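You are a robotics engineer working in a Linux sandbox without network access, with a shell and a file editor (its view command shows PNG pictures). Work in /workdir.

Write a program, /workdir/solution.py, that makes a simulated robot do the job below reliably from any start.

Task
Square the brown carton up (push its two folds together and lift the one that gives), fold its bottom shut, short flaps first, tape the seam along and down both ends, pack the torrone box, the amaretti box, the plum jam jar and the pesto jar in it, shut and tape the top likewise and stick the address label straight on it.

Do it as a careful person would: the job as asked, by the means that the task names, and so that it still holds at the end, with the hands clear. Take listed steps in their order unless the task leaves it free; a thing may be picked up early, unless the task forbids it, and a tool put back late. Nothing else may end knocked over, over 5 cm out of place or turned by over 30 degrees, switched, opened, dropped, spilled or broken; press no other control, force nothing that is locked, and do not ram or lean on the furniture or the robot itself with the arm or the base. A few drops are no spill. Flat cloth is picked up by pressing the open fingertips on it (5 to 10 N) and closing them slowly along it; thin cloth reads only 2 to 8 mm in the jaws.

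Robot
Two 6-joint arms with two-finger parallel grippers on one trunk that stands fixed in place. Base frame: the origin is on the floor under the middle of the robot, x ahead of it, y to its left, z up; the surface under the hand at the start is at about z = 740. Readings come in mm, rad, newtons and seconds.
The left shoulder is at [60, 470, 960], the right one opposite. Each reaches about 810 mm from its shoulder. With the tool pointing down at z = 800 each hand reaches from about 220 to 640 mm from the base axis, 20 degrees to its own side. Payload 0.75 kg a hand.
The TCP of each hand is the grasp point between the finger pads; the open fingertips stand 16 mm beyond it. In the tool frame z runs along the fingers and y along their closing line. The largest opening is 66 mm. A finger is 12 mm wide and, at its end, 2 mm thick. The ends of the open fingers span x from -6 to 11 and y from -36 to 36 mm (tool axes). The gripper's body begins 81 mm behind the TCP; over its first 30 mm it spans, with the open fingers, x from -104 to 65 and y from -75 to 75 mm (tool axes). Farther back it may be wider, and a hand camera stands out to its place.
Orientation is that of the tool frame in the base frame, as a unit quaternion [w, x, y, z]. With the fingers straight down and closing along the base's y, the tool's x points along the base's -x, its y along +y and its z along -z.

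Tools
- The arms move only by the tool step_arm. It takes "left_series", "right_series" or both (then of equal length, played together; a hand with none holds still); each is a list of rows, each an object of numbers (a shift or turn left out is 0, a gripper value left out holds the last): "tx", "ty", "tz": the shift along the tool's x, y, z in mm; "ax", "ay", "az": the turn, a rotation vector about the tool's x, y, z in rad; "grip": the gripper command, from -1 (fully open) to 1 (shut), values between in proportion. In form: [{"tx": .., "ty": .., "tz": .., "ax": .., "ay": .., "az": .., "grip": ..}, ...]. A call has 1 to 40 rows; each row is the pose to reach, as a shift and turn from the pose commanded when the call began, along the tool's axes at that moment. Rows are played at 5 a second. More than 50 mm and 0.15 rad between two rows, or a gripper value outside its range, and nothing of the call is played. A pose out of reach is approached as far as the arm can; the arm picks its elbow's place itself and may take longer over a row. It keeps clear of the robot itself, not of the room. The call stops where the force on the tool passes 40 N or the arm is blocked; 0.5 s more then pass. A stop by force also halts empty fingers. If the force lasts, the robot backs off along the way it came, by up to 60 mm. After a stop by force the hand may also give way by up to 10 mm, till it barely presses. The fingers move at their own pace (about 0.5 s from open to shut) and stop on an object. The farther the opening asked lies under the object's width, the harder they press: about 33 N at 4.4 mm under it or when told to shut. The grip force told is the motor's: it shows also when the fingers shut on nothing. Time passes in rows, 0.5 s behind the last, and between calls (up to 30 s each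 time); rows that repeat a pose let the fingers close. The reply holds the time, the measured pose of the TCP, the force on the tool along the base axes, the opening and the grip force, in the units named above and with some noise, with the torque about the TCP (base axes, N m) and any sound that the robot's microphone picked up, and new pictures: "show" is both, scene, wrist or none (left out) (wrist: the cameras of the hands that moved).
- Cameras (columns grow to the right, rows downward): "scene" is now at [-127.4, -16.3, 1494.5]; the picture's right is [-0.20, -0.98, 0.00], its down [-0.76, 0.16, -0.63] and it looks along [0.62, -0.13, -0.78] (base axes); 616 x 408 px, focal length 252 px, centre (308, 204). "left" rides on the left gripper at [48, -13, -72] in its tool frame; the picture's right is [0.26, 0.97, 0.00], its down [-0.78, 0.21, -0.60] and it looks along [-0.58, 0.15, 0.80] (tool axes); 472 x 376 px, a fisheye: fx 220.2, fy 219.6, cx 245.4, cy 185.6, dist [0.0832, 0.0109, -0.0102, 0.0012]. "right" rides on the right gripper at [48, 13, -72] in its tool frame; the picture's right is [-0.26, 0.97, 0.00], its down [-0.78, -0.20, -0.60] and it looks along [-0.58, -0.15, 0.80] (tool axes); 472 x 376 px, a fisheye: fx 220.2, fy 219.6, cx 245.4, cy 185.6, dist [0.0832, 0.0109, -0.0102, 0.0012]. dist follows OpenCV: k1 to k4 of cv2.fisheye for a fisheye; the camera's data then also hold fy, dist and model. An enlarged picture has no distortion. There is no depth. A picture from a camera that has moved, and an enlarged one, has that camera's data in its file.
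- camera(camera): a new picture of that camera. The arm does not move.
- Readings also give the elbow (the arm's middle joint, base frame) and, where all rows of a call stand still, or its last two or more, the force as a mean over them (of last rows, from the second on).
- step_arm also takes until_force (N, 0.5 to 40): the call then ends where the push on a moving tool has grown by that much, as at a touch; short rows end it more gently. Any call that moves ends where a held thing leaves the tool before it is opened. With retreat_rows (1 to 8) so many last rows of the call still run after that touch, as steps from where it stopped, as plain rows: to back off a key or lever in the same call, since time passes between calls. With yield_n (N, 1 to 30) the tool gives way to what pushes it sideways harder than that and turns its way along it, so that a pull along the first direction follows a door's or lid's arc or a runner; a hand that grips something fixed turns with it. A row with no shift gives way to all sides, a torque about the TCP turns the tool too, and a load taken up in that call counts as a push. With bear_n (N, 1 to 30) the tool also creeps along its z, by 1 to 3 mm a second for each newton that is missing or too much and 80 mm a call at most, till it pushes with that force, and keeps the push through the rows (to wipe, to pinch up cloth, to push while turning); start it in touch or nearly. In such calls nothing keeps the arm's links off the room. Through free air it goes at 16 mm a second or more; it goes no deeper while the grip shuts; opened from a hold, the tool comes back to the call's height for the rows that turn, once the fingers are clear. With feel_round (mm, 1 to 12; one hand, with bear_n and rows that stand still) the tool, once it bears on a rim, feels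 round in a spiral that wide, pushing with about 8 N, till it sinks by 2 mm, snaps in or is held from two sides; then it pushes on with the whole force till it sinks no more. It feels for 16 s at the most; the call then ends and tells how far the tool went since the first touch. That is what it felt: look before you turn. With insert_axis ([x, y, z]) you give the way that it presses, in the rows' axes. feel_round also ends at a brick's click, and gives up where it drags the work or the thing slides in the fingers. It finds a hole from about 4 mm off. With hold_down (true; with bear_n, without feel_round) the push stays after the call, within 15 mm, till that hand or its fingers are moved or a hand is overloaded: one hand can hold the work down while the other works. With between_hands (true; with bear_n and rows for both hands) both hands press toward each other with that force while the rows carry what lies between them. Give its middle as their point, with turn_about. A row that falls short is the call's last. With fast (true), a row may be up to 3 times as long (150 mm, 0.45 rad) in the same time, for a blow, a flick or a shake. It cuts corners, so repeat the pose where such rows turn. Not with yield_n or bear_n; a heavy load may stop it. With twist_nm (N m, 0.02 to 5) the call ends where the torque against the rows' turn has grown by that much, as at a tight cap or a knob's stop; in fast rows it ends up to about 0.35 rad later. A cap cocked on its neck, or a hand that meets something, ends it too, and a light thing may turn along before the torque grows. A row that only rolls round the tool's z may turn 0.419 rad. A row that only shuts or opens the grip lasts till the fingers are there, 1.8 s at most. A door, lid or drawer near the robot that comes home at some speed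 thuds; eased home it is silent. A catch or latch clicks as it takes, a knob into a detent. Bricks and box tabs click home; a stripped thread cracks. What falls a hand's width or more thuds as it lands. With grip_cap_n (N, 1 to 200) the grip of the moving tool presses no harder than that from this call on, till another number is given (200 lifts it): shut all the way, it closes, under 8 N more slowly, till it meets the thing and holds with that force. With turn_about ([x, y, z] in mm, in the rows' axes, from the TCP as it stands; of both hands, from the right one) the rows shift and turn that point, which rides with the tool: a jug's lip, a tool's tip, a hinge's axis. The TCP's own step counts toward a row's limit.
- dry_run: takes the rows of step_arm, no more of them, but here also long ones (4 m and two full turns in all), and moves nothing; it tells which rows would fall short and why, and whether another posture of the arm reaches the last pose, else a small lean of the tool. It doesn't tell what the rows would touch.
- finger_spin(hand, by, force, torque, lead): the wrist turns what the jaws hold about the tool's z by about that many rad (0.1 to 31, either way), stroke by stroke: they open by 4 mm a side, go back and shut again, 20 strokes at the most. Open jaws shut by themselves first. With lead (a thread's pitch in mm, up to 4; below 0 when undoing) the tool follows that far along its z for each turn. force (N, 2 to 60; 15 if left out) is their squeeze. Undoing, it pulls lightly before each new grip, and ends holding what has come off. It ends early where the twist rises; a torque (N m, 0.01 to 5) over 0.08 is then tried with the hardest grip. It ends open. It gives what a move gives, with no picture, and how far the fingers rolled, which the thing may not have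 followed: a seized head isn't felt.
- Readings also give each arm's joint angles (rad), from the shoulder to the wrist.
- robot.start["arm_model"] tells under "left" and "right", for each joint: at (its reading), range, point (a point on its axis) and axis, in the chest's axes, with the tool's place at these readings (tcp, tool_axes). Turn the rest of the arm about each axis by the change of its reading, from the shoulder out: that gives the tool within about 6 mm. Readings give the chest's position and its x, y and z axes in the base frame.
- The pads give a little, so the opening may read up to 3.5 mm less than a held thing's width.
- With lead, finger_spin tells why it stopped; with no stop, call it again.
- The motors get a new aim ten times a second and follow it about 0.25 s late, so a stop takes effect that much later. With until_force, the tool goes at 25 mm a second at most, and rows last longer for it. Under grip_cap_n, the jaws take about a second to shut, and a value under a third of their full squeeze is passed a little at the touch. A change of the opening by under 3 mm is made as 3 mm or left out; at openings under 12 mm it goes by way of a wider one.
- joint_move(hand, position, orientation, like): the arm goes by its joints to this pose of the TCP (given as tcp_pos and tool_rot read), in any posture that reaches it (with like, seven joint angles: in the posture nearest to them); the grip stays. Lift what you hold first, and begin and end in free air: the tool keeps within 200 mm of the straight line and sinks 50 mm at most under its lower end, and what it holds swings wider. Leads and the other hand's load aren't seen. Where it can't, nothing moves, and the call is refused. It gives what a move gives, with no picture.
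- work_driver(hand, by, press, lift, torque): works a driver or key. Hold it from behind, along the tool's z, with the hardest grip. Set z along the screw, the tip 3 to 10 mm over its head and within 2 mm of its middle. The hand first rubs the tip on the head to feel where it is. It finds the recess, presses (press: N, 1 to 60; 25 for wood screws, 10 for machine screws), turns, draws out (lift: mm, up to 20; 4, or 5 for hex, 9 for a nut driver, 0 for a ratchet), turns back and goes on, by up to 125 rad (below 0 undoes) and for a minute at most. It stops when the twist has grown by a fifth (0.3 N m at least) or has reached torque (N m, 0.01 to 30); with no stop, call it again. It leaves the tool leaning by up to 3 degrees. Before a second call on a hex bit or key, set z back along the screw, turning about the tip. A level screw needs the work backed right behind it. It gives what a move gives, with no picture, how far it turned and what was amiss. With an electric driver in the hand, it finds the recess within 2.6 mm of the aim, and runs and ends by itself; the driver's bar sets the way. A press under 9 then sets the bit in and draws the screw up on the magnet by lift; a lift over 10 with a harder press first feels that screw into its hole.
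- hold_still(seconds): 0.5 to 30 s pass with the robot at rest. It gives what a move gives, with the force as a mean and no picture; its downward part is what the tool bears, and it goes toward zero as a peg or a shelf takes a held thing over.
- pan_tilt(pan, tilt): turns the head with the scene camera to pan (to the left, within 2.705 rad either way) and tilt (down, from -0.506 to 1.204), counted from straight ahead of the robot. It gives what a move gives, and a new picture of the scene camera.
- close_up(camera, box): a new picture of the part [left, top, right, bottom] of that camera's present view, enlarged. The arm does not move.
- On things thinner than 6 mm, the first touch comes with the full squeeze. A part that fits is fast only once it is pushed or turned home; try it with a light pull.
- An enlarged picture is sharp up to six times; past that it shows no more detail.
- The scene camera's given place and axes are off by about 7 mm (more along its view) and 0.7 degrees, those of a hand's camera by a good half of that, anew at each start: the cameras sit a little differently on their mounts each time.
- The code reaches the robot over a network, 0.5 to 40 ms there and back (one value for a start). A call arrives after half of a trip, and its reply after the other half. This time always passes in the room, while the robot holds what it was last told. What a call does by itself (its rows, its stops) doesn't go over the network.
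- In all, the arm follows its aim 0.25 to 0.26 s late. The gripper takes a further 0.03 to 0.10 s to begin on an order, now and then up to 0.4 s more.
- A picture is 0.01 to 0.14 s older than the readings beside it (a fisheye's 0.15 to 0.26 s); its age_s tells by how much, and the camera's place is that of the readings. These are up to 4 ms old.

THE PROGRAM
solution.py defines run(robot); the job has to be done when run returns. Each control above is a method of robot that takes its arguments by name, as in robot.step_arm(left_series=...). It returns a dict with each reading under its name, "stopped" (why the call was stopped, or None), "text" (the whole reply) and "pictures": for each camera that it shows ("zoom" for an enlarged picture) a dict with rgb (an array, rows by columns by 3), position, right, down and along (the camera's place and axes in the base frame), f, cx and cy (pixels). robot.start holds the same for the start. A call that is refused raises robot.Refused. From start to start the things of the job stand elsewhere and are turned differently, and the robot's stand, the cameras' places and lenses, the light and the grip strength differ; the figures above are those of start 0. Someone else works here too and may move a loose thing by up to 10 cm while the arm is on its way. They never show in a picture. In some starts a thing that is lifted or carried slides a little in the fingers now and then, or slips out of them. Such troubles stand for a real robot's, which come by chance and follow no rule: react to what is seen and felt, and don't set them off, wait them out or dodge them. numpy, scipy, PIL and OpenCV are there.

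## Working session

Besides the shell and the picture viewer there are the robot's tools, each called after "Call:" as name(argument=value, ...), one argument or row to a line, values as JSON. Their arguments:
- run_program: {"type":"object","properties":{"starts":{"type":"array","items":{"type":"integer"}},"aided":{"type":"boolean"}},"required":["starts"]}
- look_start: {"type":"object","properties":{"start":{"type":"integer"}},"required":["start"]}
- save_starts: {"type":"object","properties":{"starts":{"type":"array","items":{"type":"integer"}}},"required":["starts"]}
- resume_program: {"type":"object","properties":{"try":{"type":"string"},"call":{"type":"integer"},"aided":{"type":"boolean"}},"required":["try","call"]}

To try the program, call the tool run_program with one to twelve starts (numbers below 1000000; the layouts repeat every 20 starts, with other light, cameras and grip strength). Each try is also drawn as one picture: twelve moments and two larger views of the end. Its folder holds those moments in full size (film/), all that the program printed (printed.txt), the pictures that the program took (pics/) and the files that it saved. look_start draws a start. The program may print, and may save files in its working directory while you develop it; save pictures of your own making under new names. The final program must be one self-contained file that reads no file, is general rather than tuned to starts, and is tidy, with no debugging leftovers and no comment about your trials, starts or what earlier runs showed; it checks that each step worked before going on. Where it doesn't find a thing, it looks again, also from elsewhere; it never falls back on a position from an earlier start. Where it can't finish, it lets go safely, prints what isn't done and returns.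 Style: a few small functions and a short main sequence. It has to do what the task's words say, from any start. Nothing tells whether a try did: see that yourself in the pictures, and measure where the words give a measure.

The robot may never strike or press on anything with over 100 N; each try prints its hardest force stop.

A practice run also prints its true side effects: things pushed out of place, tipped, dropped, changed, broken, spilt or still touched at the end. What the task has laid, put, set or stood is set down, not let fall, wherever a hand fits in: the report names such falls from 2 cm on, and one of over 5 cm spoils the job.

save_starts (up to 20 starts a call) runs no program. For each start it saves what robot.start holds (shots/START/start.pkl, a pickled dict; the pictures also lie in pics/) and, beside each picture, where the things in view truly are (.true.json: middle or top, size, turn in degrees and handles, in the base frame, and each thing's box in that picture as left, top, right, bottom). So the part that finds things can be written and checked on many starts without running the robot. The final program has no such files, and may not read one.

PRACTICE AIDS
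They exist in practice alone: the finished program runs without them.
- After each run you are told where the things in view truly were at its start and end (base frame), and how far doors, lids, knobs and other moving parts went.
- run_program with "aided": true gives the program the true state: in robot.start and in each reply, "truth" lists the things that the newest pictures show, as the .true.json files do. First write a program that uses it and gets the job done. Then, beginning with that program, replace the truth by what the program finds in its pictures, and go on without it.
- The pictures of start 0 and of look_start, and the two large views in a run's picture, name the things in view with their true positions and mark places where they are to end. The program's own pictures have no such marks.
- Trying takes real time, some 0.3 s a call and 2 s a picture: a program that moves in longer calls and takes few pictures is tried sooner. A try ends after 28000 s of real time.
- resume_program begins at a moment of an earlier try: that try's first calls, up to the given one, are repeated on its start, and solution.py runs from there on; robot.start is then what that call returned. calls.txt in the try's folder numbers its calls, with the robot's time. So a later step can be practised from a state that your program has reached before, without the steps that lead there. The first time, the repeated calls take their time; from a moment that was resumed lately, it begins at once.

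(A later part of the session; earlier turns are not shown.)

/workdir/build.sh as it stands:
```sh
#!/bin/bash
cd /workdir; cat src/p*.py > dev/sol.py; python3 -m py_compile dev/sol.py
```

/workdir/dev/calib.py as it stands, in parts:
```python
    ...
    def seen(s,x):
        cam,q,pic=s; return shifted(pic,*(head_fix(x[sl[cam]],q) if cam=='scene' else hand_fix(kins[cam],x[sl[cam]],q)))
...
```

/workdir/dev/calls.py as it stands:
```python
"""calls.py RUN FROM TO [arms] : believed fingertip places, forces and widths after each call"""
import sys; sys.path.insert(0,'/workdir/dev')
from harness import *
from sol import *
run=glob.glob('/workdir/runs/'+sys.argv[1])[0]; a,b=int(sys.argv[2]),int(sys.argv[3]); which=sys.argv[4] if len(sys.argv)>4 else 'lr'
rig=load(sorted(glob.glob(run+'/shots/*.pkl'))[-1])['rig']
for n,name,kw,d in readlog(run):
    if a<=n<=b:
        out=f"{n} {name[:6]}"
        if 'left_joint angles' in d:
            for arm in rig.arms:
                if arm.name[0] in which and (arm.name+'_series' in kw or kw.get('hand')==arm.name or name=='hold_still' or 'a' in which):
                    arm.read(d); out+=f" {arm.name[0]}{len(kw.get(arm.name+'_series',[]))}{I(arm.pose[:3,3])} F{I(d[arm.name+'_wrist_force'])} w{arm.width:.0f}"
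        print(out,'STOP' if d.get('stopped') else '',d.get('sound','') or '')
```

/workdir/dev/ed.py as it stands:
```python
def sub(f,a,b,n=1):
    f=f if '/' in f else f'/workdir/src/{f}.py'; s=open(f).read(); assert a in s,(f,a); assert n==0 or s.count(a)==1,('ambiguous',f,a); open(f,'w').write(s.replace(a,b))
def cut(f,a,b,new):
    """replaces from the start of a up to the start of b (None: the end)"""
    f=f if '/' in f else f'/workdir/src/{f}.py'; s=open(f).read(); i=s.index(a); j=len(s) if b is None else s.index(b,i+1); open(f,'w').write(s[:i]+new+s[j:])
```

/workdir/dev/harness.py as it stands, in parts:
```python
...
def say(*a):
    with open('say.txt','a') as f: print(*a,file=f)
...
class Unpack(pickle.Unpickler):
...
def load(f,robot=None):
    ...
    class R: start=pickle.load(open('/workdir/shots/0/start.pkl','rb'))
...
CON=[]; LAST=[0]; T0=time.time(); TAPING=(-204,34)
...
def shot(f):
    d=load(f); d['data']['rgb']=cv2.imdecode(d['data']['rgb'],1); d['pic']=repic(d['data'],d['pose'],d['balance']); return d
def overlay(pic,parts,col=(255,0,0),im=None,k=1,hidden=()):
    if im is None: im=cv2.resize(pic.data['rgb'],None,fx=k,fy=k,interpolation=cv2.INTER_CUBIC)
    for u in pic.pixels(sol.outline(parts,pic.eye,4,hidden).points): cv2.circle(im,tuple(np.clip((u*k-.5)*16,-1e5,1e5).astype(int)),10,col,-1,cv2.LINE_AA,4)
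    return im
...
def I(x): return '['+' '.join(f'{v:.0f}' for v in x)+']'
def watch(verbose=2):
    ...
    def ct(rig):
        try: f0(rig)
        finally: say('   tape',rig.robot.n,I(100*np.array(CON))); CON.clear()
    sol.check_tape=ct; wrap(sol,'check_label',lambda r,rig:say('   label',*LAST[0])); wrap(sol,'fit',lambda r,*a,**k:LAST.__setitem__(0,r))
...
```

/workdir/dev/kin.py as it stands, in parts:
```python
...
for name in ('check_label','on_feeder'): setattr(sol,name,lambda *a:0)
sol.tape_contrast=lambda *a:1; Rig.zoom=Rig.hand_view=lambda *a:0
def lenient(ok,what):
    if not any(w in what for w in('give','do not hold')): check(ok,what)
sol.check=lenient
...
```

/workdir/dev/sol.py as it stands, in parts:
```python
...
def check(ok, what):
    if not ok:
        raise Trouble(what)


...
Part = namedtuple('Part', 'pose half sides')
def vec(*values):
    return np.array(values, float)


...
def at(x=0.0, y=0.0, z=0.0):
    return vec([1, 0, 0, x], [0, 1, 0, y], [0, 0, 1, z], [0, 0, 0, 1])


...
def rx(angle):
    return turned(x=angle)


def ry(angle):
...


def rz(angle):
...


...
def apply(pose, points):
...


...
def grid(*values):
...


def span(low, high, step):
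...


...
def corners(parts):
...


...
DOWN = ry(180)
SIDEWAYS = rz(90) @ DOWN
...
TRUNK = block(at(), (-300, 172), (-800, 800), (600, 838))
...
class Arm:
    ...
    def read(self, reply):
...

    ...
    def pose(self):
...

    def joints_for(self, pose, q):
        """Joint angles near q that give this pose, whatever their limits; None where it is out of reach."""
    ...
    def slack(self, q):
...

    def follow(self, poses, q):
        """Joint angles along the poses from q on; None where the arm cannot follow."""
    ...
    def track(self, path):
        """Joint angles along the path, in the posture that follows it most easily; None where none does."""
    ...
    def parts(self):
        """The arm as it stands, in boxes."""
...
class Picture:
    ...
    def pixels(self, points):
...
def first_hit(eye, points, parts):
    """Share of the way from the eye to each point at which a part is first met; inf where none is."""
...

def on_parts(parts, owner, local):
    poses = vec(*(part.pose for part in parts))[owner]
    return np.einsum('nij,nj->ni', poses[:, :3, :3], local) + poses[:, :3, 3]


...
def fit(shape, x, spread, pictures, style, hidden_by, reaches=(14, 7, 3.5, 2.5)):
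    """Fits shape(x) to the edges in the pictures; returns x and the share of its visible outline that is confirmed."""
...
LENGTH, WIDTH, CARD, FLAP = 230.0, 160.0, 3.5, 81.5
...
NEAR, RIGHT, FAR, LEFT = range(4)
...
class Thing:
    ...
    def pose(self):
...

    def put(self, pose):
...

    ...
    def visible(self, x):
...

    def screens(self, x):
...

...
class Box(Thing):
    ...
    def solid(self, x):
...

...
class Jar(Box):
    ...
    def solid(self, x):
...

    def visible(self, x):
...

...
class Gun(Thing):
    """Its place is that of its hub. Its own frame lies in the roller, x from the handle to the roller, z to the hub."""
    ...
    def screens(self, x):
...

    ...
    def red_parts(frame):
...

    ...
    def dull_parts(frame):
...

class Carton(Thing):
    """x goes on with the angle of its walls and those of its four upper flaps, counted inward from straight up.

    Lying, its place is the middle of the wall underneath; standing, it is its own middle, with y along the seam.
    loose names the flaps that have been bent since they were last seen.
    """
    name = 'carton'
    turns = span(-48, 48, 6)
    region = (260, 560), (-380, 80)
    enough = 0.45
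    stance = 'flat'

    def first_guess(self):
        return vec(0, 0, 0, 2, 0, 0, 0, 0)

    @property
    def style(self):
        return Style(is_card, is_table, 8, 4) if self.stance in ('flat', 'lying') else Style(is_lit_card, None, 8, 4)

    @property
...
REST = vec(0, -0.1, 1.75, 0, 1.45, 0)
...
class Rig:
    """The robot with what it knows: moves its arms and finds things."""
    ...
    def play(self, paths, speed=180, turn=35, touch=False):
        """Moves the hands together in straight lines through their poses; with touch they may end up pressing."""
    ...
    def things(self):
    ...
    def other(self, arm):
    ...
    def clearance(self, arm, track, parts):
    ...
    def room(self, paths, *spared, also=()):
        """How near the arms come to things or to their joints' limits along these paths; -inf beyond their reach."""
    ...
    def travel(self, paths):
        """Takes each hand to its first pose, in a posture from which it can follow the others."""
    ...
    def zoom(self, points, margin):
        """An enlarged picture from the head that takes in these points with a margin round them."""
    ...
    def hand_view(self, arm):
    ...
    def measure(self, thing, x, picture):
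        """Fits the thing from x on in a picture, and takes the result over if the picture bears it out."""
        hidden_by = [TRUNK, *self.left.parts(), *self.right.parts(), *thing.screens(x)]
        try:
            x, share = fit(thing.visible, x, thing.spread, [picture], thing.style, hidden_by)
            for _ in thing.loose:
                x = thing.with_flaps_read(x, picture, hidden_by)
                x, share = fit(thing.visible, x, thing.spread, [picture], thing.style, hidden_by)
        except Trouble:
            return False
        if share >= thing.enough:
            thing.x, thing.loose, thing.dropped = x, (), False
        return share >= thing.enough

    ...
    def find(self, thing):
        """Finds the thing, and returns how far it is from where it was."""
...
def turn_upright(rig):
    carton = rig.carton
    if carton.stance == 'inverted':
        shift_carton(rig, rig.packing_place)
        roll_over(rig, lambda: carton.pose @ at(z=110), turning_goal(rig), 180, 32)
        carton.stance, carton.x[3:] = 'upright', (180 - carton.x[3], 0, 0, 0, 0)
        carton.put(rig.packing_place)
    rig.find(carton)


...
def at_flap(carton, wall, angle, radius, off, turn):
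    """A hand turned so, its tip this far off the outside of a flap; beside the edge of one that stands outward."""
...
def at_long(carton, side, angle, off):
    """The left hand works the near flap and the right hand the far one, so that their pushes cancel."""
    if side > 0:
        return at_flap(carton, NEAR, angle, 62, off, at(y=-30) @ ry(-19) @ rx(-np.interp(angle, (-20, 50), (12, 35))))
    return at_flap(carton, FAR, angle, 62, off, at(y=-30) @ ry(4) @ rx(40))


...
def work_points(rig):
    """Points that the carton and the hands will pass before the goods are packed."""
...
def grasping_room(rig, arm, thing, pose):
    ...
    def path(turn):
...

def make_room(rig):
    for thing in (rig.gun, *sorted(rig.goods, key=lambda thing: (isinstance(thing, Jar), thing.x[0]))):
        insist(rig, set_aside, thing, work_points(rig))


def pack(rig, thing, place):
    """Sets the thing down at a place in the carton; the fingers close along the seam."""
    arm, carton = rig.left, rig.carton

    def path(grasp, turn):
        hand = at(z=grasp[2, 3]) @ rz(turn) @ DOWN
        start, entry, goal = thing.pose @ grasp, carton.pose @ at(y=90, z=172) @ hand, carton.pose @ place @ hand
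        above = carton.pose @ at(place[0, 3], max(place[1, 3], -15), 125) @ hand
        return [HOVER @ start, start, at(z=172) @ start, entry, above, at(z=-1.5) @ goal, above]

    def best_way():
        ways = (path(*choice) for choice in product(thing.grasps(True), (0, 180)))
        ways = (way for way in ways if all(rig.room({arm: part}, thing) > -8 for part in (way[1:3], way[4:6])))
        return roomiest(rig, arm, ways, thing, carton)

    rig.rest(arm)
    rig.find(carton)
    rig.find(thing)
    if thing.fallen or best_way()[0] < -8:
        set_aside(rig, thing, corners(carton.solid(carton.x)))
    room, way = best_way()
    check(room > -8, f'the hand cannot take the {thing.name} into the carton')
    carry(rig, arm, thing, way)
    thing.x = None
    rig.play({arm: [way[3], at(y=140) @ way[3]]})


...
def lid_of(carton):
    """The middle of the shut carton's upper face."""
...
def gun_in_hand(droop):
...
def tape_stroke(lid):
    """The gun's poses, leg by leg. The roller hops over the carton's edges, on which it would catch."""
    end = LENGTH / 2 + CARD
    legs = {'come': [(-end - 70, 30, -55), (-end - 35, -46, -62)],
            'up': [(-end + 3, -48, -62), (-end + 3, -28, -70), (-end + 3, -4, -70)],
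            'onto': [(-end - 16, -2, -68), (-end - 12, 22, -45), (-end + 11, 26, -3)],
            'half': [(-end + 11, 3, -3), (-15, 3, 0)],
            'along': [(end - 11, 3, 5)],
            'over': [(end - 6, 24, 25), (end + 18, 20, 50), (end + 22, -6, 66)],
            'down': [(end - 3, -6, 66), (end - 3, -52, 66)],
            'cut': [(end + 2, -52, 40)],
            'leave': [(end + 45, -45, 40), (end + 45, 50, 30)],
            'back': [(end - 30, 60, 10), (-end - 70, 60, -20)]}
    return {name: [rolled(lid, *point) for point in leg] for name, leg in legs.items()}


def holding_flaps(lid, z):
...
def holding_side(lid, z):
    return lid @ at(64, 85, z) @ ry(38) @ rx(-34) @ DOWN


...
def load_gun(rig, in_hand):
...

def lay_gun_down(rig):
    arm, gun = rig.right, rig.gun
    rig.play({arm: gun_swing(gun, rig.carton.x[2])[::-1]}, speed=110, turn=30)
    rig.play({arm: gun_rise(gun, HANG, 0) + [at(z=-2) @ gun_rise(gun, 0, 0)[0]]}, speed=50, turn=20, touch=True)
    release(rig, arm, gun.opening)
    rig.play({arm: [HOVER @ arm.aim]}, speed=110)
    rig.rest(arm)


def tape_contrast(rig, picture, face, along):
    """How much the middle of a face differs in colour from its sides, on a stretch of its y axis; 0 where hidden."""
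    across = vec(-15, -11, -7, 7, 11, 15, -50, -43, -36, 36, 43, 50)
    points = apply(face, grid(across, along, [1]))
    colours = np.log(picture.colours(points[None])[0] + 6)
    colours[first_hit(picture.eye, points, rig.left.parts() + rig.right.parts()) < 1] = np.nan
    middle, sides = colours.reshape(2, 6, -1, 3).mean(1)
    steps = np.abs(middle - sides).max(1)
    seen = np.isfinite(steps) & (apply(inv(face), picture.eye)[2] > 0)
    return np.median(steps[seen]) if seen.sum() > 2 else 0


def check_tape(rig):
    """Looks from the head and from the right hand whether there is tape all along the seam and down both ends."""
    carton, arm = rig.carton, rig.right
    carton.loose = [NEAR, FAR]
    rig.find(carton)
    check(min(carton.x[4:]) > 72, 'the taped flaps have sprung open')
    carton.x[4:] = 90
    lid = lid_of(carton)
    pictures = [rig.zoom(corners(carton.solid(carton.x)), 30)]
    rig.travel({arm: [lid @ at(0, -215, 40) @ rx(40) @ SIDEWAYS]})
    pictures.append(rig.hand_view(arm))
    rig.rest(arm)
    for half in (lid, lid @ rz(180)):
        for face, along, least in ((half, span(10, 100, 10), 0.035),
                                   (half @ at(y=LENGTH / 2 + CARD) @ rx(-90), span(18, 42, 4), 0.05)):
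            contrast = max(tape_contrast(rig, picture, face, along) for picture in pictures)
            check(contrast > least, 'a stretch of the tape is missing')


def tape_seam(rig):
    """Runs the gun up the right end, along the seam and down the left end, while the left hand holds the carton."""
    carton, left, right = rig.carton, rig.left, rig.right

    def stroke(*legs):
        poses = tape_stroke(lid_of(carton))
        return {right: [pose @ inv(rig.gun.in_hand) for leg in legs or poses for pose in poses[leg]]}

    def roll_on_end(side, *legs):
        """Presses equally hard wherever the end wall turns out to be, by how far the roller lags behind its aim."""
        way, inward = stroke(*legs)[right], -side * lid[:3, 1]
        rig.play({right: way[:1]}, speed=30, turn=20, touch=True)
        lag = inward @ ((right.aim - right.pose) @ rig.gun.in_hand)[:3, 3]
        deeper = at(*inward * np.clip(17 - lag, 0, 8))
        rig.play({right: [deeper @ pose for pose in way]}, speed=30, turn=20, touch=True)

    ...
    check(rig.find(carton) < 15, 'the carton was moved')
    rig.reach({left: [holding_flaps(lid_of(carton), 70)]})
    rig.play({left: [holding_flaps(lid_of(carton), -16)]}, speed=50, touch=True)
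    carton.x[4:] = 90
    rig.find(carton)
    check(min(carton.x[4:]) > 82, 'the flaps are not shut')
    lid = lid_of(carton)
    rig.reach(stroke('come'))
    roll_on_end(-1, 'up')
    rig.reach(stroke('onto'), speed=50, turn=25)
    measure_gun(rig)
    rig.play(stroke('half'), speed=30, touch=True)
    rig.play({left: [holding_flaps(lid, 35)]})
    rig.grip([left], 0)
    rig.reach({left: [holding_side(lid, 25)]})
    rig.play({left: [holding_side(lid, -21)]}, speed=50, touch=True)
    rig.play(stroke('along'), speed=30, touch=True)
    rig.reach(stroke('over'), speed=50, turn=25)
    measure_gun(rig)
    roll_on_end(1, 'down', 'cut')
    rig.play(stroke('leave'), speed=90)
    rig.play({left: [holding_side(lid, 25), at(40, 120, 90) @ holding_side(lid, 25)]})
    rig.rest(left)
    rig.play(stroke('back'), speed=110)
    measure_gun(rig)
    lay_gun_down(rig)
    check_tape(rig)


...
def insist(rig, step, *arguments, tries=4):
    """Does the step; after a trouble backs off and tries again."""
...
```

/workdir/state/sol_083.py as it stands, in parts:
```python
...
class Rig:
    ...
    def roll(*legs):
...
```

View /workdir/v/a.png

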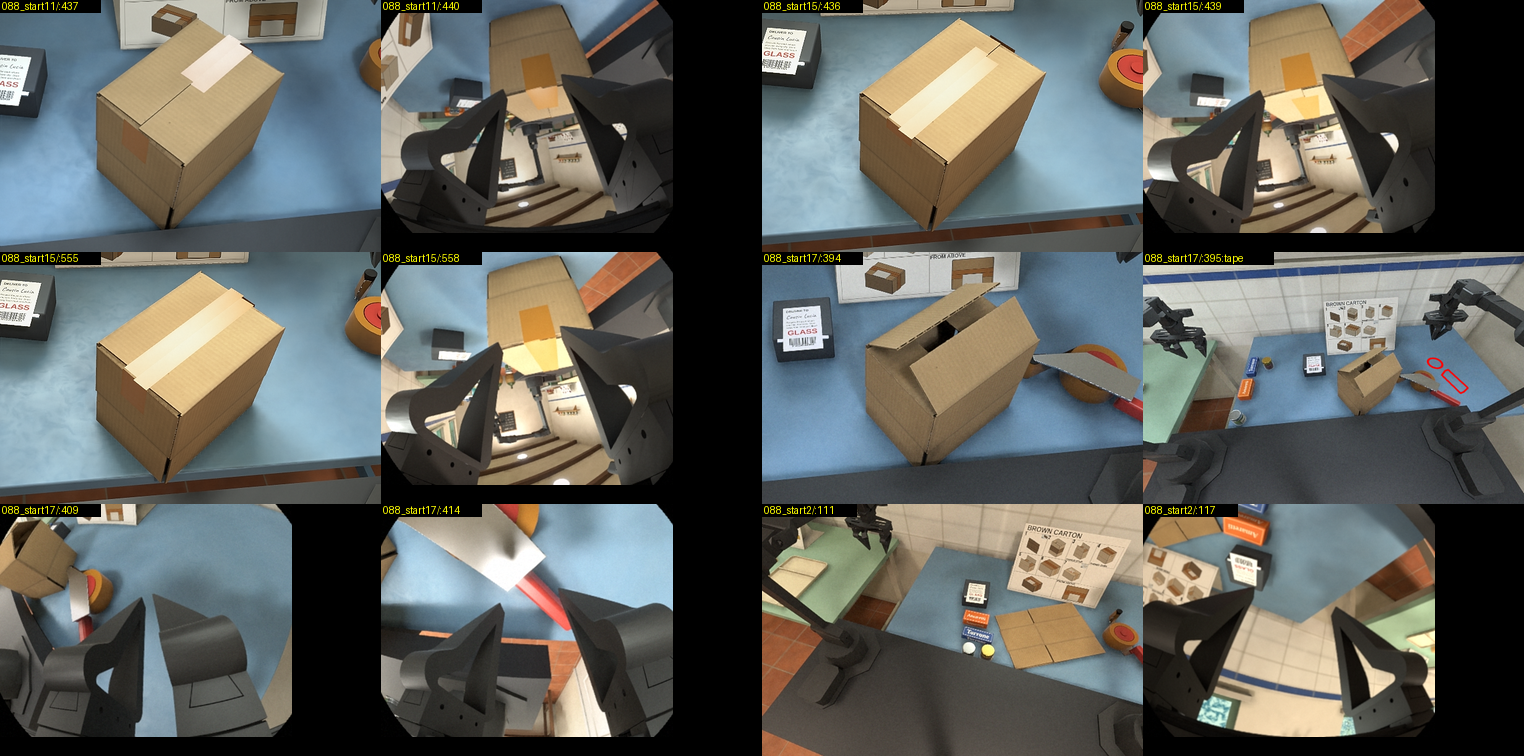

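```bash
cd /workdir && cat dev/gunerr.py | cut -c1-250; python3 dev/stroke.py 088_start11 | cut -c1-300;  python3 dev/stroke.py 088_start15 | cut -c1-300 | head -3; python3 dev/gunerr.py 088_start11 2>&1 | cut -c1-200 | head -20
```

```text
import sys; sys.path.insert(0,'/workdir/dev')
from harness import *
from sol import *
for run in sorted(glob.glob('/workdir/runs/'+sys.argv[1]+'*')):
    fs=sorted(glob.glob(run+'/shots/*.pkl')); log={n:(name,kw,d) for n,name,kw,d in readlog(run)}; out=[]; prev=None
    for f in fs:
        d=load(f); rig=d['rig']; n=int(f[-8:-4])
        if prev is not None:
            p,pn,t,lid,pose=prev; prev=None
            F=pose@rig.gun.in_hand; G=gun_truth(t,F); dd=lambda F:(lambda M:[*M[:3,3],np.degrees(np.arcsin(-M[1,0]))])(inv(lid)@F)
            Fz=[ (inv(lid)[:3,:3]@log[k][2]['right_wrist_force']) for k in (pn-2,pn+1) if 'right_wrist_force' in log[k][2]]
            out.append(f"  {pn} read{I(dd(F))} true-read{I(np.subtract(dd(G),dd(F)))} F"+' '.join(map(I,Fz)))
        if rig.right.held is rig.gun and d['camera']=='scene' and 'red tape gun' in d['T'] and rig.right.mass and d['data']['f']>300 and log[n-1][0]=='camera' and abs(apply(inv(lid_of(rig.carton))@rig.right.pose@rig.gun.in_hand,(0,0,0))[1])<160:
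            prev=d,n,d['T']['red tape gun'],lid_of(rig.carton),rig.right.pose
    print(run[-11:],'gauge',I(getattr(rig,'gauge',[0]))); print('\n'.join(out))
start11  C[-1 1 0] 402[2 -133 -48] 403[2 -132 -4] C[-1 2 1] C[-1 2 1] 410[4 -15 9] 415[3 112 9] 416[1 141 -5] C[-0 1 0] C[-0 1 0] 421[-2 124 -12] 422[-1 117 -54] C[9 -6 5] C[9 -6 5]
start11  C[0 0 0] C[0 0 0] C[0 -0 -0] C[-1 -5 -0] 491[2 -132 -47] 492[3 -132 -6] C[-1 -5 -0] C[-1 -5 -0] 498[4 -16 10] 505[3 112 8] 506[1 141 -9] C[-1 -4 -0] C[-1 -4 -0] 511[-1 125 -9] 512[-1 118 -51] C[4 -9 4] C[4 -9 4]
start11  C[-1 -5 0] 565[2 -131 -46] 566[2 -131 -4] C[-1 -5 0] C[-1 -5 0] 572[4 -15 9] 579[5 114 8] 580[1 141 -5] C[-1 -5 0] C[-1 -5 0] 584[1 124 -7] 585[0 120 -51] C[-0 -7 0] C[-0 -7 0]
start11  C[-1 -3 -0] 655[3 -133 -49] 656[3 -133 -5] C[-1 -3 -0] C[-1 -3 -0] 663[4 -14 10] 669[6 113 10] 670[2 142 -4] C[-1 -3 -0] C[-1 -3 -0] 676[-2 124 -9] 677[-2 119 -51] C[4 -8 3] C[4 -8 3]
start15  C[0 0 0] 401[1 -134 -50] 402[1 -133 -7] C[0 0 0] C[0 0 0] 408[4 -15 11] 413[4 113 10] 414[1 142 -6] C[-0 1 0] C[-0 1 0] 420[-1 127 -9] 421[0 117 -51] C[9 -6 5] C[9 -6 5]
start15  C[0 0 0] C[0 0 0] C[0 0 0] C[-1 -6 -1] 517[3 -135 -49] 518[3 -134 -7] C[-1 -7 -1] C[-1 -7 -1] 525[3 -17 9] 532[2 111 9] 533[-0 140 -6] C[-1 -4 0] C[-1 -4 0] 539[-2 123 -11] 540[-1 119 -52] C[4 -10 2] C[4 -10 2]
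start15  C[0 0 0] 887[4 -135 -49] 888[3 -135 -8] C[0 0 0] C[0 0 0] 895[5 -14 11] 902[4 113 9] 903[1 140 -6] C[-1 -1 0] C[-1 -1 0] 908[-0 126 -6] 909[0 121 -49] C[-1 -1 0] C[-1 -1 0]
088_start11 gauge [-1 -7 0]
  409 read[5 -116 23 -1] true-read[2 12 1 -2] F[3 -3 -1] [-1 -2 -2]
  420 read[-9 149 -10 64] true-read[7 1 -2 0] F[0 0 -4] [5 15 -4]
  497 read[5 -114 25 -1] true-read[-0 11 1 -2] F[2 -2 -4] [-3 -1 -3]
  510 read[-3 150 -11 64] true-read[3 1 -1 1] F[1 1 -7] [5 15 -4]
  571 read[4 -116 23 -0] true-read[0 11 0 -1] F[5 -3 -1] [5 -3 2]
  583 read[-13 144 -5 66] true-read[12 7 -7 -2] F[-4 -9 -5] [5 13 -5]
  662 read[2 -114 24 -1] true-read[3 11 -0 -2] F[4 -2 -1] [-3 -1 -6]
  675 read[-1 148 -11 64] true-read[3 2 -3 -0] F[6 11 -5] [6 15 -5]
```

```bash
cd /workdir && cat > dev/farflap.py <<'EOF'
import sys; sys.path[:0]=['/workdir/dev']
from harness import *
from sol import *
for run in ('088_start7','088_start1','088_start15','088_start0'):
    rig=load(f'/workdir/runs/{run}/ck_18.pkl')['rig']; c=rig.carton; print(run,I(c.x),I(rig.packing_place[:2,3]),I(rig.edges))
    off,way,walls,end,rest=5,1,[NEAR,FAR],102,49
    for side,arm in ((1,rig.left),(-1,rig.right)):
        begin = way * min(way * c.x[4:][walls]) - way * 5
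        first=at_long(c, side, begin, off + way * 14)
        P=[at(y=side * 70, z=65) @ first, at(y=side * 20, z=35) @ first, first]+[at_long(c, side, angle, off) for angle in span(begin, end, 25)]
        print('  ',arm.name,I([norm(apply(p,(0,0,-216))-arm.points[1]) for p in P]))
EOF
python3 dev/farflap.py; python3 dev/calls.py 088_start15 793 801 r | cut -c1-170; python3 dev/calls.py 088_start13 403 409 r | cut -c1-170;  python3 dev/calls.py 088_start15 470 475 r | cut -c1-170
```

```text
088_start7 [354 23 3 93 -62 93 -61 101] [335 23] [240 -896 500]
   left [417 453 462 463 473 481 462 441 424 424 421]
   right [574 593 599 587 575 555 530 509 491 477 472]
088_start1 [358 26 4 93 -62 92 -62 100] [344 28] [249 -840 552]
   left [420 456 465 466 475 483 463 442 425 425 422]
   right [583 602 608 597 584 563 539 517 498 485 480]
088_start15 [352 20 4 93 -62 92 -59 99] [338 25] [243 -900 492]
   left [425 461 471 472 480 487 466 444 427 427 424]
   right [575 594 600 588 576 555 530 509 490 476 471]
088_start0 [332 23 3 93 -60 92 -58 101] [325 17] [195 -848 552]
   left [418 454 463 464 472 477 455 433 415 415 412]
   right [557 576 582 570 558 538 514 494 476 463 458]
793 close_  
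794 hold_s r0[358 -218 940] F[6 3 -0] w66  
795 close_  
796 step_a r1[358 -218 941] F[4 3 -1] w0  
797 joint_  
798 joint_ r0[528 -63 931] F[-12 -6 0] w0  
799 close_  
800 step_a r5[529 8 866] F[-7 -4 0] w0  
801 step_a r1[529 6 857] F[10 7 -2] w0  
403 step_a r1[418 -627 797] F[-3 0 -1] w44  
404 hold_s r0[419 -627 797] F[-3 0 -2] w44  
405 camera  
406 step_a r3[422 -625 763] F[1 -2 2] w44  
407 step_a r1[423 -625 763] F[1 -1 3] w22  
408 step_a r1[422 -625 762] F[1 -1 3] w22  
409 step_a r18[430 -624 803] F[1 -0 0] w0 STOP 
470 step_a r3[433 -645 762] F[0 -1 2] w45  
471 step_a r1[432 -645 762] F[-4 1 1] w45  
472 step_a r1[432 -645 763] F[-4 1 0] w45  
473 step_a r1[433 -645 763] F[-4 2 1] w22  
474 step_a r1[433 -645 763] F[-3 2 0] w22  
475 step_a r18[466 -637 850] F[-3 2 -0] w0 STOP 
```

```bash
cd /workdir && grep -v "^==" runs/088_start2/say.txt | head -8 | cut -c1-150; python3 - <<'EOF'
import sys; sys.path[:0]=['/workdir/dev']
from harness import *
from sol import *
ims=[]
for n in (106,107,108,109):
    d=shot(f'/workdir/runs/088_start2/shots/{n:04d}.pkl'); rig=d['rig']; pic=d['pic']; print(n,d['camera'],int(d['data']['f']),[None if t.x is None else I(t.x) for t in rig.goods[2:]])
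    if d['data']['f']>300:
        im=d['data']['rgb'].copy()
        for x in ((225-2,67-3,0,0),(237-2,-7-3,0,0)):
            th=rig.goods[3]; hid=[TRUNK,*rig.left.parts(),*rig.right.parts()]
            try: x,s=fit(th.visible,vec(*x),th.spread,[pic],th.style,hid); print('   ',I(x),round(s,2)); overlay(pic,th.visible(x),im=im,hidden=hid)
            except Exception as e: print('   ',repr(e))
        ims.append(im)
cv2.imwrite('/workdir/v/a.png',cv2.resize(np.hstack(ims)[...,::-1],None,fx=.75,fy=.75))
EOF
```

```text
   110 head pesto j MISS 0.41 [245 0 0 0]  
   113 head pesto j MISS 0.43 [240 -5 0 0]  
   119 hand pesto j MISS 0.29 [600 150 0 0]  
   RETRY 120 'the pesto jar is not to be seen') find_things:1180 find:1078
   135 head pesto j MISS 0.40 [240 -5 0 0]  
   138 head pesto j MISS 0.43 [240 -5 0 0]  
   144 hand pesto j MISS 0.04 [625 -275 0 0]  
   RETRY 145 'the pesto jar is not to be seen') find_things:1180 find:1078
106 scene 1915 [None, None]
    [223 64 0 0] 0.0
    [236 -10 -0 0] 0.04
107 scene 320 [None, None]
    [227 69 0 0] 0.84
    [238 -5 -0 0] 0.67
108 scene 1894 [None, None]
    [226 69 -0 0] 0.63
    [235 -7 0 0] 0.43
109 scene 320 ['[226 69 -0 0]', None]
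    [227 69 0 0] 0.81
    [238 -5 -0 0] 0.68
```

View /workdir/v/a.png

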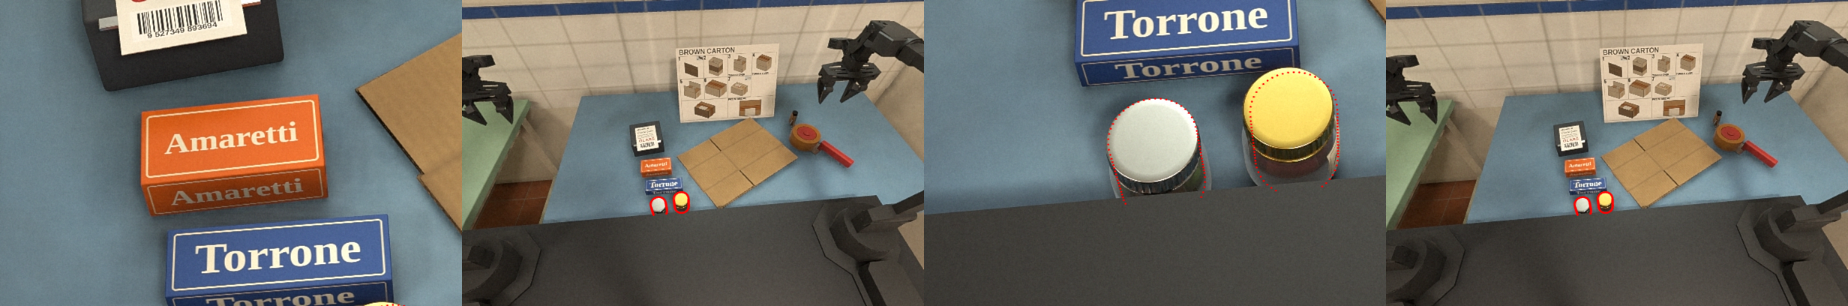

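```bash
cd /workdir && cat > dev/holdsearch.py <<'EOF'
import sys; sys.path[:0]=['/workdir/dev']
from harness import *
from sol import *
cases=[]
for run,ck in (('088_start0',7),('088_start0',19),('088_start15',7),('088_start15',19)):
    rig=load(f'/workdir/runs/{run}/ck_{ck}.pkl')['rig']; c=rig.carton; c.put(rig.taping_place); lid=lid_of(c); load_gun(rig,gun_in_hand(44)); R,L=rig.right,rig.left; R.width=22; L.width=0
    S=tape_stroke(lid); allp=[p@inv(rig.gun.in_hand) for leg in S for p in S[leg]]; R.q=REST; tr=R.track(allp); q=tr[0]; Q={}
    for leg in S:
        Q[leg]=R.follow([p@inv(rig.gun.in_hand) for p in S[leg]],q); q=Q[leg][-1]
    def parts(qs):
        out=[]
        for q in qs: R.q=q; F=R.pose@rig.gun.in_hand; out+=R.parts()+Gun.red_parts(F)+Gun.dull_parts(F)
        return out
    L.q=L.track([holding_flaps(lid,0)])[0]
    cases.append((rig,lid,parts([Q['over'][-1],*Q['down'],*Q['cut'],Q['leave'][0]]),parts([Q['half'][-1],(Q['half'][-1]+Q['along'][-1])/2,*Q['along'],*Q['over']])))
def score(x,y,a,b,t,k=0):
    m=1e9
    for rig,lid,*P in cases:
        L=rig.left; p=lid@at(x,y,0)@ry(a)@rx(b)@rz(t)@DOWN; q=L.joints_for(p,L.track([holding_side(lid,0)])[0])
        if q is None or L.slack(q)<.12: return -99
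        m=min(m,L.clearance(L,[q],P[k]),(600-norm(apply(p,(0,0,-216))-L.points[1])))
    return m
print('now',score(64,85,38,-34,0),score(64,85,38,-34,0,1))
for x in (0,15,30):
    o=sorted(((round(score(x,y,a,b,0)),x,y,a,b) for y in (30,55,80) for a in (25,38,48) for b in (-20,-34,-45)),reverse=True); print(o[:5])
EOF
python3 dev/holdsearch.py
```

```text
Traceback (most recent call last):
  File "/workdir/dev/holdsearch.py", line 23, in <module>
    print('now',score(64,85,38,-34,0),score(64,85,38,-34,0,1))
                ~~~~~^^^^^^^^^^^^^^^^
  File "/workdir/dev/holdsearch.py", line 21, in score
    m=min(m,L.clearance(L,[q],P[k]),(600-norm(apply(p,(0,0,-216))-L.points[1])))
            ^^^^^^^^^^^
AttributeError: 'Arm' object has no attribute 'clearance'
```

```bash
cd /workdir && sed -i 's/L.clearance(L/rig.clearance(L/' dev/holdsearch.py && python3 dev/holdsearch.py
```

```text
now 30.053030680584286 26.07411374062806
[(-9, 0, 80, 48, -20), (-12, 0, 30, 48, -34), (-18, 0, 30, 38, -34), (-19, 0, 30, 38, -45), (-20, 0, 80, 48, -34)]
[(-1, 15, 80, 48, -20), (-5, 15, 80, 48, -34), (-5, 15, 55, 48, -34), (-5, 15, 30, 48, -34), (-9, 15, 30, 38, -34)]
[(11, 30, 80, 48, -20), (10, 30, 55, 48, -34), (10, 30, 30, 48, -34), (7, 30, 80, 48, -34), (5, 30, 80, 38, -20)]
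```

```bash
cd /workdir && sed -i '/^for x in (0,15,30)/,$d' dev/holdsearch.py && echo "for a in ((54,35,42,-34),(54,35,46,-25),(50,20,46,-34),(56,0,44,-34),(56,35,44,-30)): print(a,round(score(*a,0)),round(score(*a,0,1)))" >> dev/holdsearch.py && python3 dev/holdsearch.py; python3 dev/calls.py 088_start15 409 423 lr | cut -c1-130
```

```text
now 30.053030680584286 26.07411374062806
(54, 35, 42, -34) 16 16
(54, 35, 46, -25) -99 -99
(50, 20, 46, -34) -99 -99
(56, 0, 44, -34) -99 -99
(56, 35, 44, -30) 2 2
409 step_a l3[316 -140 972] F[-0 1 -4] w66  
410 step_a l1[317 -142 975] F[4 -10 -0] w0  
411 step_a l17[367 -99 959] F[8 -10 -0] w0  
412 step_a l5[369 -104 937] F[2 -0 13] w0  
413 step_a r24[315 -126 1126] F[-2 -3 -5] w22  
414 step_a r27[202 38 1033] F[2 -13 -4] w22  
415 step_a r1[201 38 1030] F[-4 14 -6] w22  
416 step_a r1[202 37 1035] F[-1 5 -7] w22  
417 hold_s l0[369 -104 937] F[-4 4 12] w0 r0[202 37 1036] F[-0 5 -6] w22  
418 camera  
419 close_  
420 step_a r4[199 23 1035] F[-4 17 -4] w22  
421 step_a r23[242 -32 1047] F[-2 10 -3] w22  
422 step_a r10[232 -18 1164] F[0 2 -7] w22  
423 step_a l7[409 23 1049] F[8 -6 2] w0  
```

```bash
cd /workdir && cat > /tmp/e2.py <<'EOF'
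import sys; sys.path.insert(0,'/workdir/dev')
from ed import *
cut('p9','def tape_contrast','def tape_seam','''def tape_contrast(rig, picture, lid):
    """How much the middle differs in colour from the sides, down both ends and along the lid; 0 where it is hidden."""
    ends = [lid @ rz(turn) @ at(y=LENGTH / 2 + CARD) @ rx(-90) for turn in (0, 180)]
    stations = [end @ at(y=depth) for end in ends for depth in (16, 38)] + [lid @ at(y=y) for y in span(-100, 100, 25)]
    patch = grid((-15, -11, -7, 7, 11, 15, -50, -43, -36, 36, 43, 50), span(-6, 6, 3), [1])
    points = np.concatenate([apply(station, patch) for station in stations])
    colours = np.log(picture.colours(points[None])[0] + 6)
    colours[first_hit(picture.eye, points, rig.left.parts() + rig.right.parts()) < 1] = np.nan
    middle, sides = colours.reshape(len(stations), 2, -1, 3).mean(2).swapaxes(0, 1)
    facing = [apply(inv(station), picture.eye)[2] > 20 for station in stations]
    return np.nan_to_num(np.abs(middle - sides).max(1)) * facing


def check_tape(rig):
    """Looks from the head and from the right hand whether the seam is shut, and taped along and down both ends."""
    carton, arm = rig.carton, rig.right
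    rig.find(carton)
    lid, picture = lid_of(carton), rig.zoom(corners(carton.solid(carton.x)), 30)
    brightness = picture.colours(apply(lid, grid(span(-70, 70, 2), span(-80, 80, 10), [0]))[None]).sum(-1)
    check(np.mean(brightness < 0.4 * np.median(brightness)) < 0.03, 'the flaps have sprung open')
    contrast = tape_contrast(rig, picture, lid)
    rig.travel({arm: [lid @ at(0, -215, 40) @ rx(40) @ SIDEWAYS]})
    contrast = np.maximum(contrast, tape_contrast(rig, rig.hand_view(arm), lid))
    rig.rest(arm)
    check(np.sum(contrast < 0.035) < carton.strips, 'a stretch of the tape is missing')


''')
cut('p9','    def roll_on_end','    carton.loose = [NEAR, FAR]\n    shift','''    def roll(inward, lag, *legs):
        """Presses on till the roller lags so far behind its aim, wherever the card turns out to be, and rolls."""
        way, inward = stroke(*legs)[right], lid[:3, :3] @ inward
        rig.play({right: way[:1]}, speed=30, turn=20, touch=True)
        missing = lag - inward @ ((right.aim - right.pose) @ rig.gun.in_hand)[:3, 3]
        deeper = at(*inward * np.clip(missing, 0, 10))
        rig.play({right: [deeper @ way[0]]}, speed=30, touch=True)
        rig.play({right: [deeper @ pose for pose in way[1:]]}, speed=30, turn=20, touch=True)

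''')
sub('p9',"roll_on_end(-1, 'up')","roll((0, 1, 0), 17, 'up')")
sub('p9',"    roll_on_end(1, 'down', 'cut')\n","    rig.play({left: [lid @ at(y=12) @ inv(lid) @ left.aim]}, speed=50, touch=True)\n    roll((0, -1, 0), 17, 'down', 'cut')\n")
sub('p9',"    rig.play(stroke('half'), speed=30, touch=True)\n","    roll((0, 0, -1), 14, 'half')\n")
sub('p9',"    rig.play(stroke('along'), speed=30, touch=True)\n","    roll((0, 0, -1), 14, 'along')\n")
sub('p9',"'along': [(end - 11, 3, 5)],","'along': [(-15, 3, 0), (end - 13, 3, 5)],")
sub('p9',"holding_side(lid, -21)","holding_side(lid, -36)")
sub('p9',"lid @ at(64, 85, z) @ ry(38)","lid @ at(60, 65, z) @ ry(38)")
sub('p9',"    lay_gun_down(rig)\n    check_tape(rig)","    lay_gun_down(rig)\n    carton.strips += 1\n    check_tape(rig)")
sub('p4',"""    loose names the flaps that have been bent since they were last seen.
""","""    loose names the flaps that have been bent since they were last seen, strips counts the runs of tape on top.
""")
sub('p4',"    stance = 'flat'\n","    stance, strips = 'flat', 0\n")
sub('p7',"        carton.stance, carton.x[3:] = 'upright', (180 - carton.x[3], 0, 0, 0, 0)\n","        carton.stance, carton.x[3:], carton.strips = 'upright', (180 - carton.x[3], 0, 0, 0, 0), 0\n")
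sub('p7',"    return at_flap(carton, FAR, angle, 62, off, at(y=-30) @ ry(4) @ rx(40))","    shift, lean = np.interp(angle, (-60, 0), (-45, -30)), np.interp(angle, (-60, 0), (52, 40))\n    return at_flap(carton, FAR, angle, 62, off, at(y=shift) @ ry(4) @ rx(lean))")
sub('p3','''def on_parts(''','''def in_front(parts, eye):
    """Small copies of the parts close to the eye, which cover the same pixels."""
    return [Part(at(*0.9 * (eye - pose[:3, 3])) @ pose, 0.1 * half, sides) for pose, half, sides in parts]


def on_parts(''')
sub('p5','''*thing.screens(x)]
''','''*thing.screens(x)]
        if isinstance(thing, Box):
            hidden_by += in_front([part for other in self.things() if other is not thing
                                   for part in other.visible(other.x)], picture.eye)
''')
cut('p8','def make_room','def pack(','''def make_room(rig):
    """Sets the gun aside, and then the goods: the boxes first, unless something is in the way of the fingers."""
    waiting, busy = sorted(rig.goods, key=lambda thing: (isinstance(thing, Jar), thing.x[0])), work_points(rig)
    insist(rig, set_aside, rig.gun, busy)
    while waiting:
        thing = max(waiting, key=lambda thing: min(5, grasping_room(rig, rig.left, thing, thing.pose)))
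        insist(rig, set_aside, thing, busy)
        waiting.remove(thing)


''')
sub('p9','tries=4','tries=5')
sub('/workdir/dev/kin.py',"sol.tape_contrast=lambda *a:1; Rig.zoom=Rig.hand_view=lambda *a:0","sol.tape_contrast=lambda *a:1\nclass P: colours=lambda s,p:p*0+1\nRig.zoom=Rig.hand_view=lambda *a:P()")
sub('/workdir/dev/harness.py',"I(100*np.array(CON)))","I(100*np.max(CON,0)) if CON else '')")
EOF
python3 /tmp/e2.py && ./build.sh && cat > dev/tapetest.py <<'EOF'
import sys; sys.path[:0]=['/workdir/dev']
from harness import *
from sol import *
import re
def dark(pic,lid): b=pic.colours(apply(lid, grid(span(-70, 70, 2), span(-80, 80, 10), [0]))[None]).sum(-1); return np.mean(b<0.4*np.median(b))
for run in sorted(sum((glob.glob('/workdir/runs/'+a+'*') for a in sys.argv[1:]),[])):
    ns=sorted(int(f[-8:-4]) for f in glob.glob(run+'/shots/*')); txt=open(run+'/say.txt').read(); o=[]
    for n,v in re.findall(r'tape (\d+) (\[.*\])',txt)[:3]:
        k=[m for m in ns if m<=int(n)][-2:]; out=[]; S=[shot(f'{run}/shots/{m:04d}.pkl') for m in k]
        if v=='[]': S=S[-1:]; r=S[0]['rig']; r.carton.loose=(); r.measure(r.carton,r.carton.x,S[0]['pic'])
        out=[tape_contrast(d['rig'],d['pic'],lid_of(d['rig'].carton)) for d in S]
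        print(run[-7:],n,f"{dark(S[0]['pic'],lid_of(S[0]['rig'].carton)):.3f}",*[I(100*c) for c in out])
    for k in (7,19):
        for n in re.findall(rf'== {k} call (\d+)',txt):
            d=shot(f'{run}/shots/{[m for m in ns if m<=int(n)][-1]:04d}.pkl'); o.append(round(dark(d['pic'],lid_of(d['rig'].carton)),3))
    print('     open',*o)
EOF
python3 dev/tapetest.py 088
```

```text
_start0 464 0.000 [32 28 0 0 35 24 18 16 15 14 12 14 18] [0 0 0 58 0 0 0 0 0 0 10 10 25]
_start0 806 0.000 [21 18 0 0 39 33 28 24 22 17 20 23 28]
_start0 878 0.000 [22 18 0 0 40 33 28 24 22 18 20 23 27]
     open 0.099 0.061
_start1 451 0.000 [28 26 0 0 19 30 33 39 48 49 50 47 43] [0 0 0 68 0 0 0 0 0 12 12 14 11]
     open 0.116
start11 441 0.000 [16 15 0 0 56 57 53 47 21 2 2 2 1] [0 0 0 57 0 0 0 0 0 0 0 0 9]
start11 526 0.000 [10 9 0 0 54 55 51 47 45 42 40 37 34]
start11 599 0.000 [15 14 0 0 54 55 51 47 46 42 40 38 35]
     open 0.104
start13 487 0.000 [25 14 0 0 9 12 16 20 20 19 18 12 12]
start13 561 0.000 [26 15 0 0 11 12 14 19 20 19 18 12 12]
     open 0.114
start14 439 0.000 [22 18 0 0 31 18 10 11 16 19 21 19 15] [0 0 0 57 0 0 0 0 16 16 15 17 24]
start14 786 0.000 [18 16 0 0 29 19 8 11 12 15 12 12 13] [0 0 0 45 0 0 0 0 0 21 22 21 19]
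     open 0.113 0.068
start15 440 0.000 [11 1 0 0 2 21 34 39 43 43 42 38 35] [0 0 0 67 0 0 0 0 0 0 36 35 21]
start15 559 0.000 [8 8 0 0 11 23 31 38 42 43 42 38 35] [0 0 0 67 0 0 0 0 0 0 0 35 17]
start15 923 0.000 [8 7 0 0 14 23 30 35 36 36 32 31 31]
     open 0.152 0.098
     open 0.104
     open
_start4 474 0.000 [22 18 0 0 23 12 11 12 13 15 16 14 14] [0 0 0 62 0 0 0 0 0 0 0 0 0]
_start4 909 0.000 [17 14 0 0 30 22 17 12 10 11 10 11 11]
_start4 984 0.000 [17 14 0 0 30 22 17 12 10 11 10 11 11]
     open 0.095 0.056
     open
_start7 505 0.000 [36 35 0 0 27 24 20 14 11 11 13 21 25] [0 0 0 50 0 0 0 0 0 0 0 0 0]
     open 0.124
_start8 458 0.000 [8 7 0 0 37 44 46 49 50 49 47 43 38]
_start8 534 0.000 [15 13 0 0 35 44 46 48 50 49 48 44 38]
_start8 608 0.000 [18 17 0 0 34 43 46 47 50 50 48 44 39]
     open 0.116
```

```bash
cd /workdir && python3 - <<'EOF'
import sys; sys.path[:0]=['/workdir/dev']
from harness import *
from sol import *
for run,n in (('088_start15',439),('088_start14',785)):
  f=max(f for f in glob.glob(f'/workdir/runs/{run}/shots/*') if int(f[-8:-4])<=n+1); d=shot(f); rig=d['rig']; pic=d['pic']; R=rig.right; lid=lid_of(rig.carton); cam=inv(R.pose)@pic.pose; q0=R.q
  pic.colours=lambda p:np.where(((u:=pic.pixels(p))>15).all(-1)[...,None]&(u<(455,360)).all(-1)[...,None],np.random.rand(*p.shape)*1e3,np.nan)
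  for y,z,a in ((-215,40,40),(-215,60,55),(-200,70,55),(-200,50,60),(-190,80,55),(-180,60,62)):
    p=lid@at(0,y,z)@rx(a)@SIDEWAYS; R.q=REST; t=R.track([p])
    if t is None: print('no'); continue
    R.q=t[0]; pic.pose=R.pose@cam; print((y,z,a),''.join('x' if c else '.' for c in tape_contrast(rig,pic,lid)),round(rig.room({R:[p]})),I(apply(inv(lid),pic.eye)))
EOF
```

```text
(-215, 40, 40) ...x......xxx 27 [-13 -304 82]
(-215, 60, 55) ..xxxxxx...xx -4 [-13 -312 77]
(-200, 70, 55) ..xxxxxxxx.xx 0 [-13 -297 87]
(-200, 50, 60) ..xxxxxxxx.xx 0 [-13 -298 59]
(-190, 80, 55) ..x.xxxxxxxxx 1 [-13 -287 97]
(-180, 60, 62) ..x.xxxxxxxxx 4 [-13 -278 65]
(-215, 40, 40) ...x....xxxxx 76 [-10 -301 78]
(-215, 60, 55) ..xxxxxxxxxxx 43 [-10 -308 75]
(-200, 70, 55) ..xxxxxxxxxxx 45 [-10 -293 85]
(-200, 50, 60) ..xxxxxxxxxxx 42 [-10 -294 57]
(-190, 80, 55) ..x.xxxxxxxxx 45 [-10 -283 95]
(-180, 60, 62) ..x.xxxxxxxxx 42 [-10 -274 63]
```

```bash
cd /workdir && python3 - <<'EOF'
import sys; sys.path[:0]=['/workdir/dev']
from harness import *
from sol import *
for run,n in (('088_start15',439),('088_start14',785),('088_start0',464)):
  f=max(f for f in glob.glob(f'/workdir/runs/{run}/shots/*') if int(f[-8:-4])<=n+1); d=shot(f); rig=d['rig']; pic=d['pic']; R=rig.right; lid=lid_of(rig.carton); cam=inv(R.pose)@pic.pose; q0=R.q; o=[]
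  pic.colours=lambda p:np.where(((u:=pic.pixels(p))>15).all(-1)[...,None]&(u<(455,360)).all(-1)[...,None],np.random.rand(*p.shape)*1e3,np.nan)
  for x,y,z,a,t in ((-20,-205,60,52,-15),(-30,-205,60,54,-20),(-30,-200,70,50,-20)):
    p=lid@at(x,y,z)@rz(t)@rx(a)@SIDEWAYS; R.q=REST; t=R.track([p])
    R.q=t[0]; pic.pose=R.pose@cam; o+=[''.join('x' if c else '.' for c in tape_contrast(rig,pic,lid)),round(rig.room({R:[p]}))]
  print(*o)
EOF
```

```text
..xxxxx...... 43 ..xxxxxx..... 52 ..xxxxx...... 54
..xxxxx...... 80 ..xxxxxx..... 86 ..xxxxxx..... 90
............. 54 ............. 61 ............x 63
```

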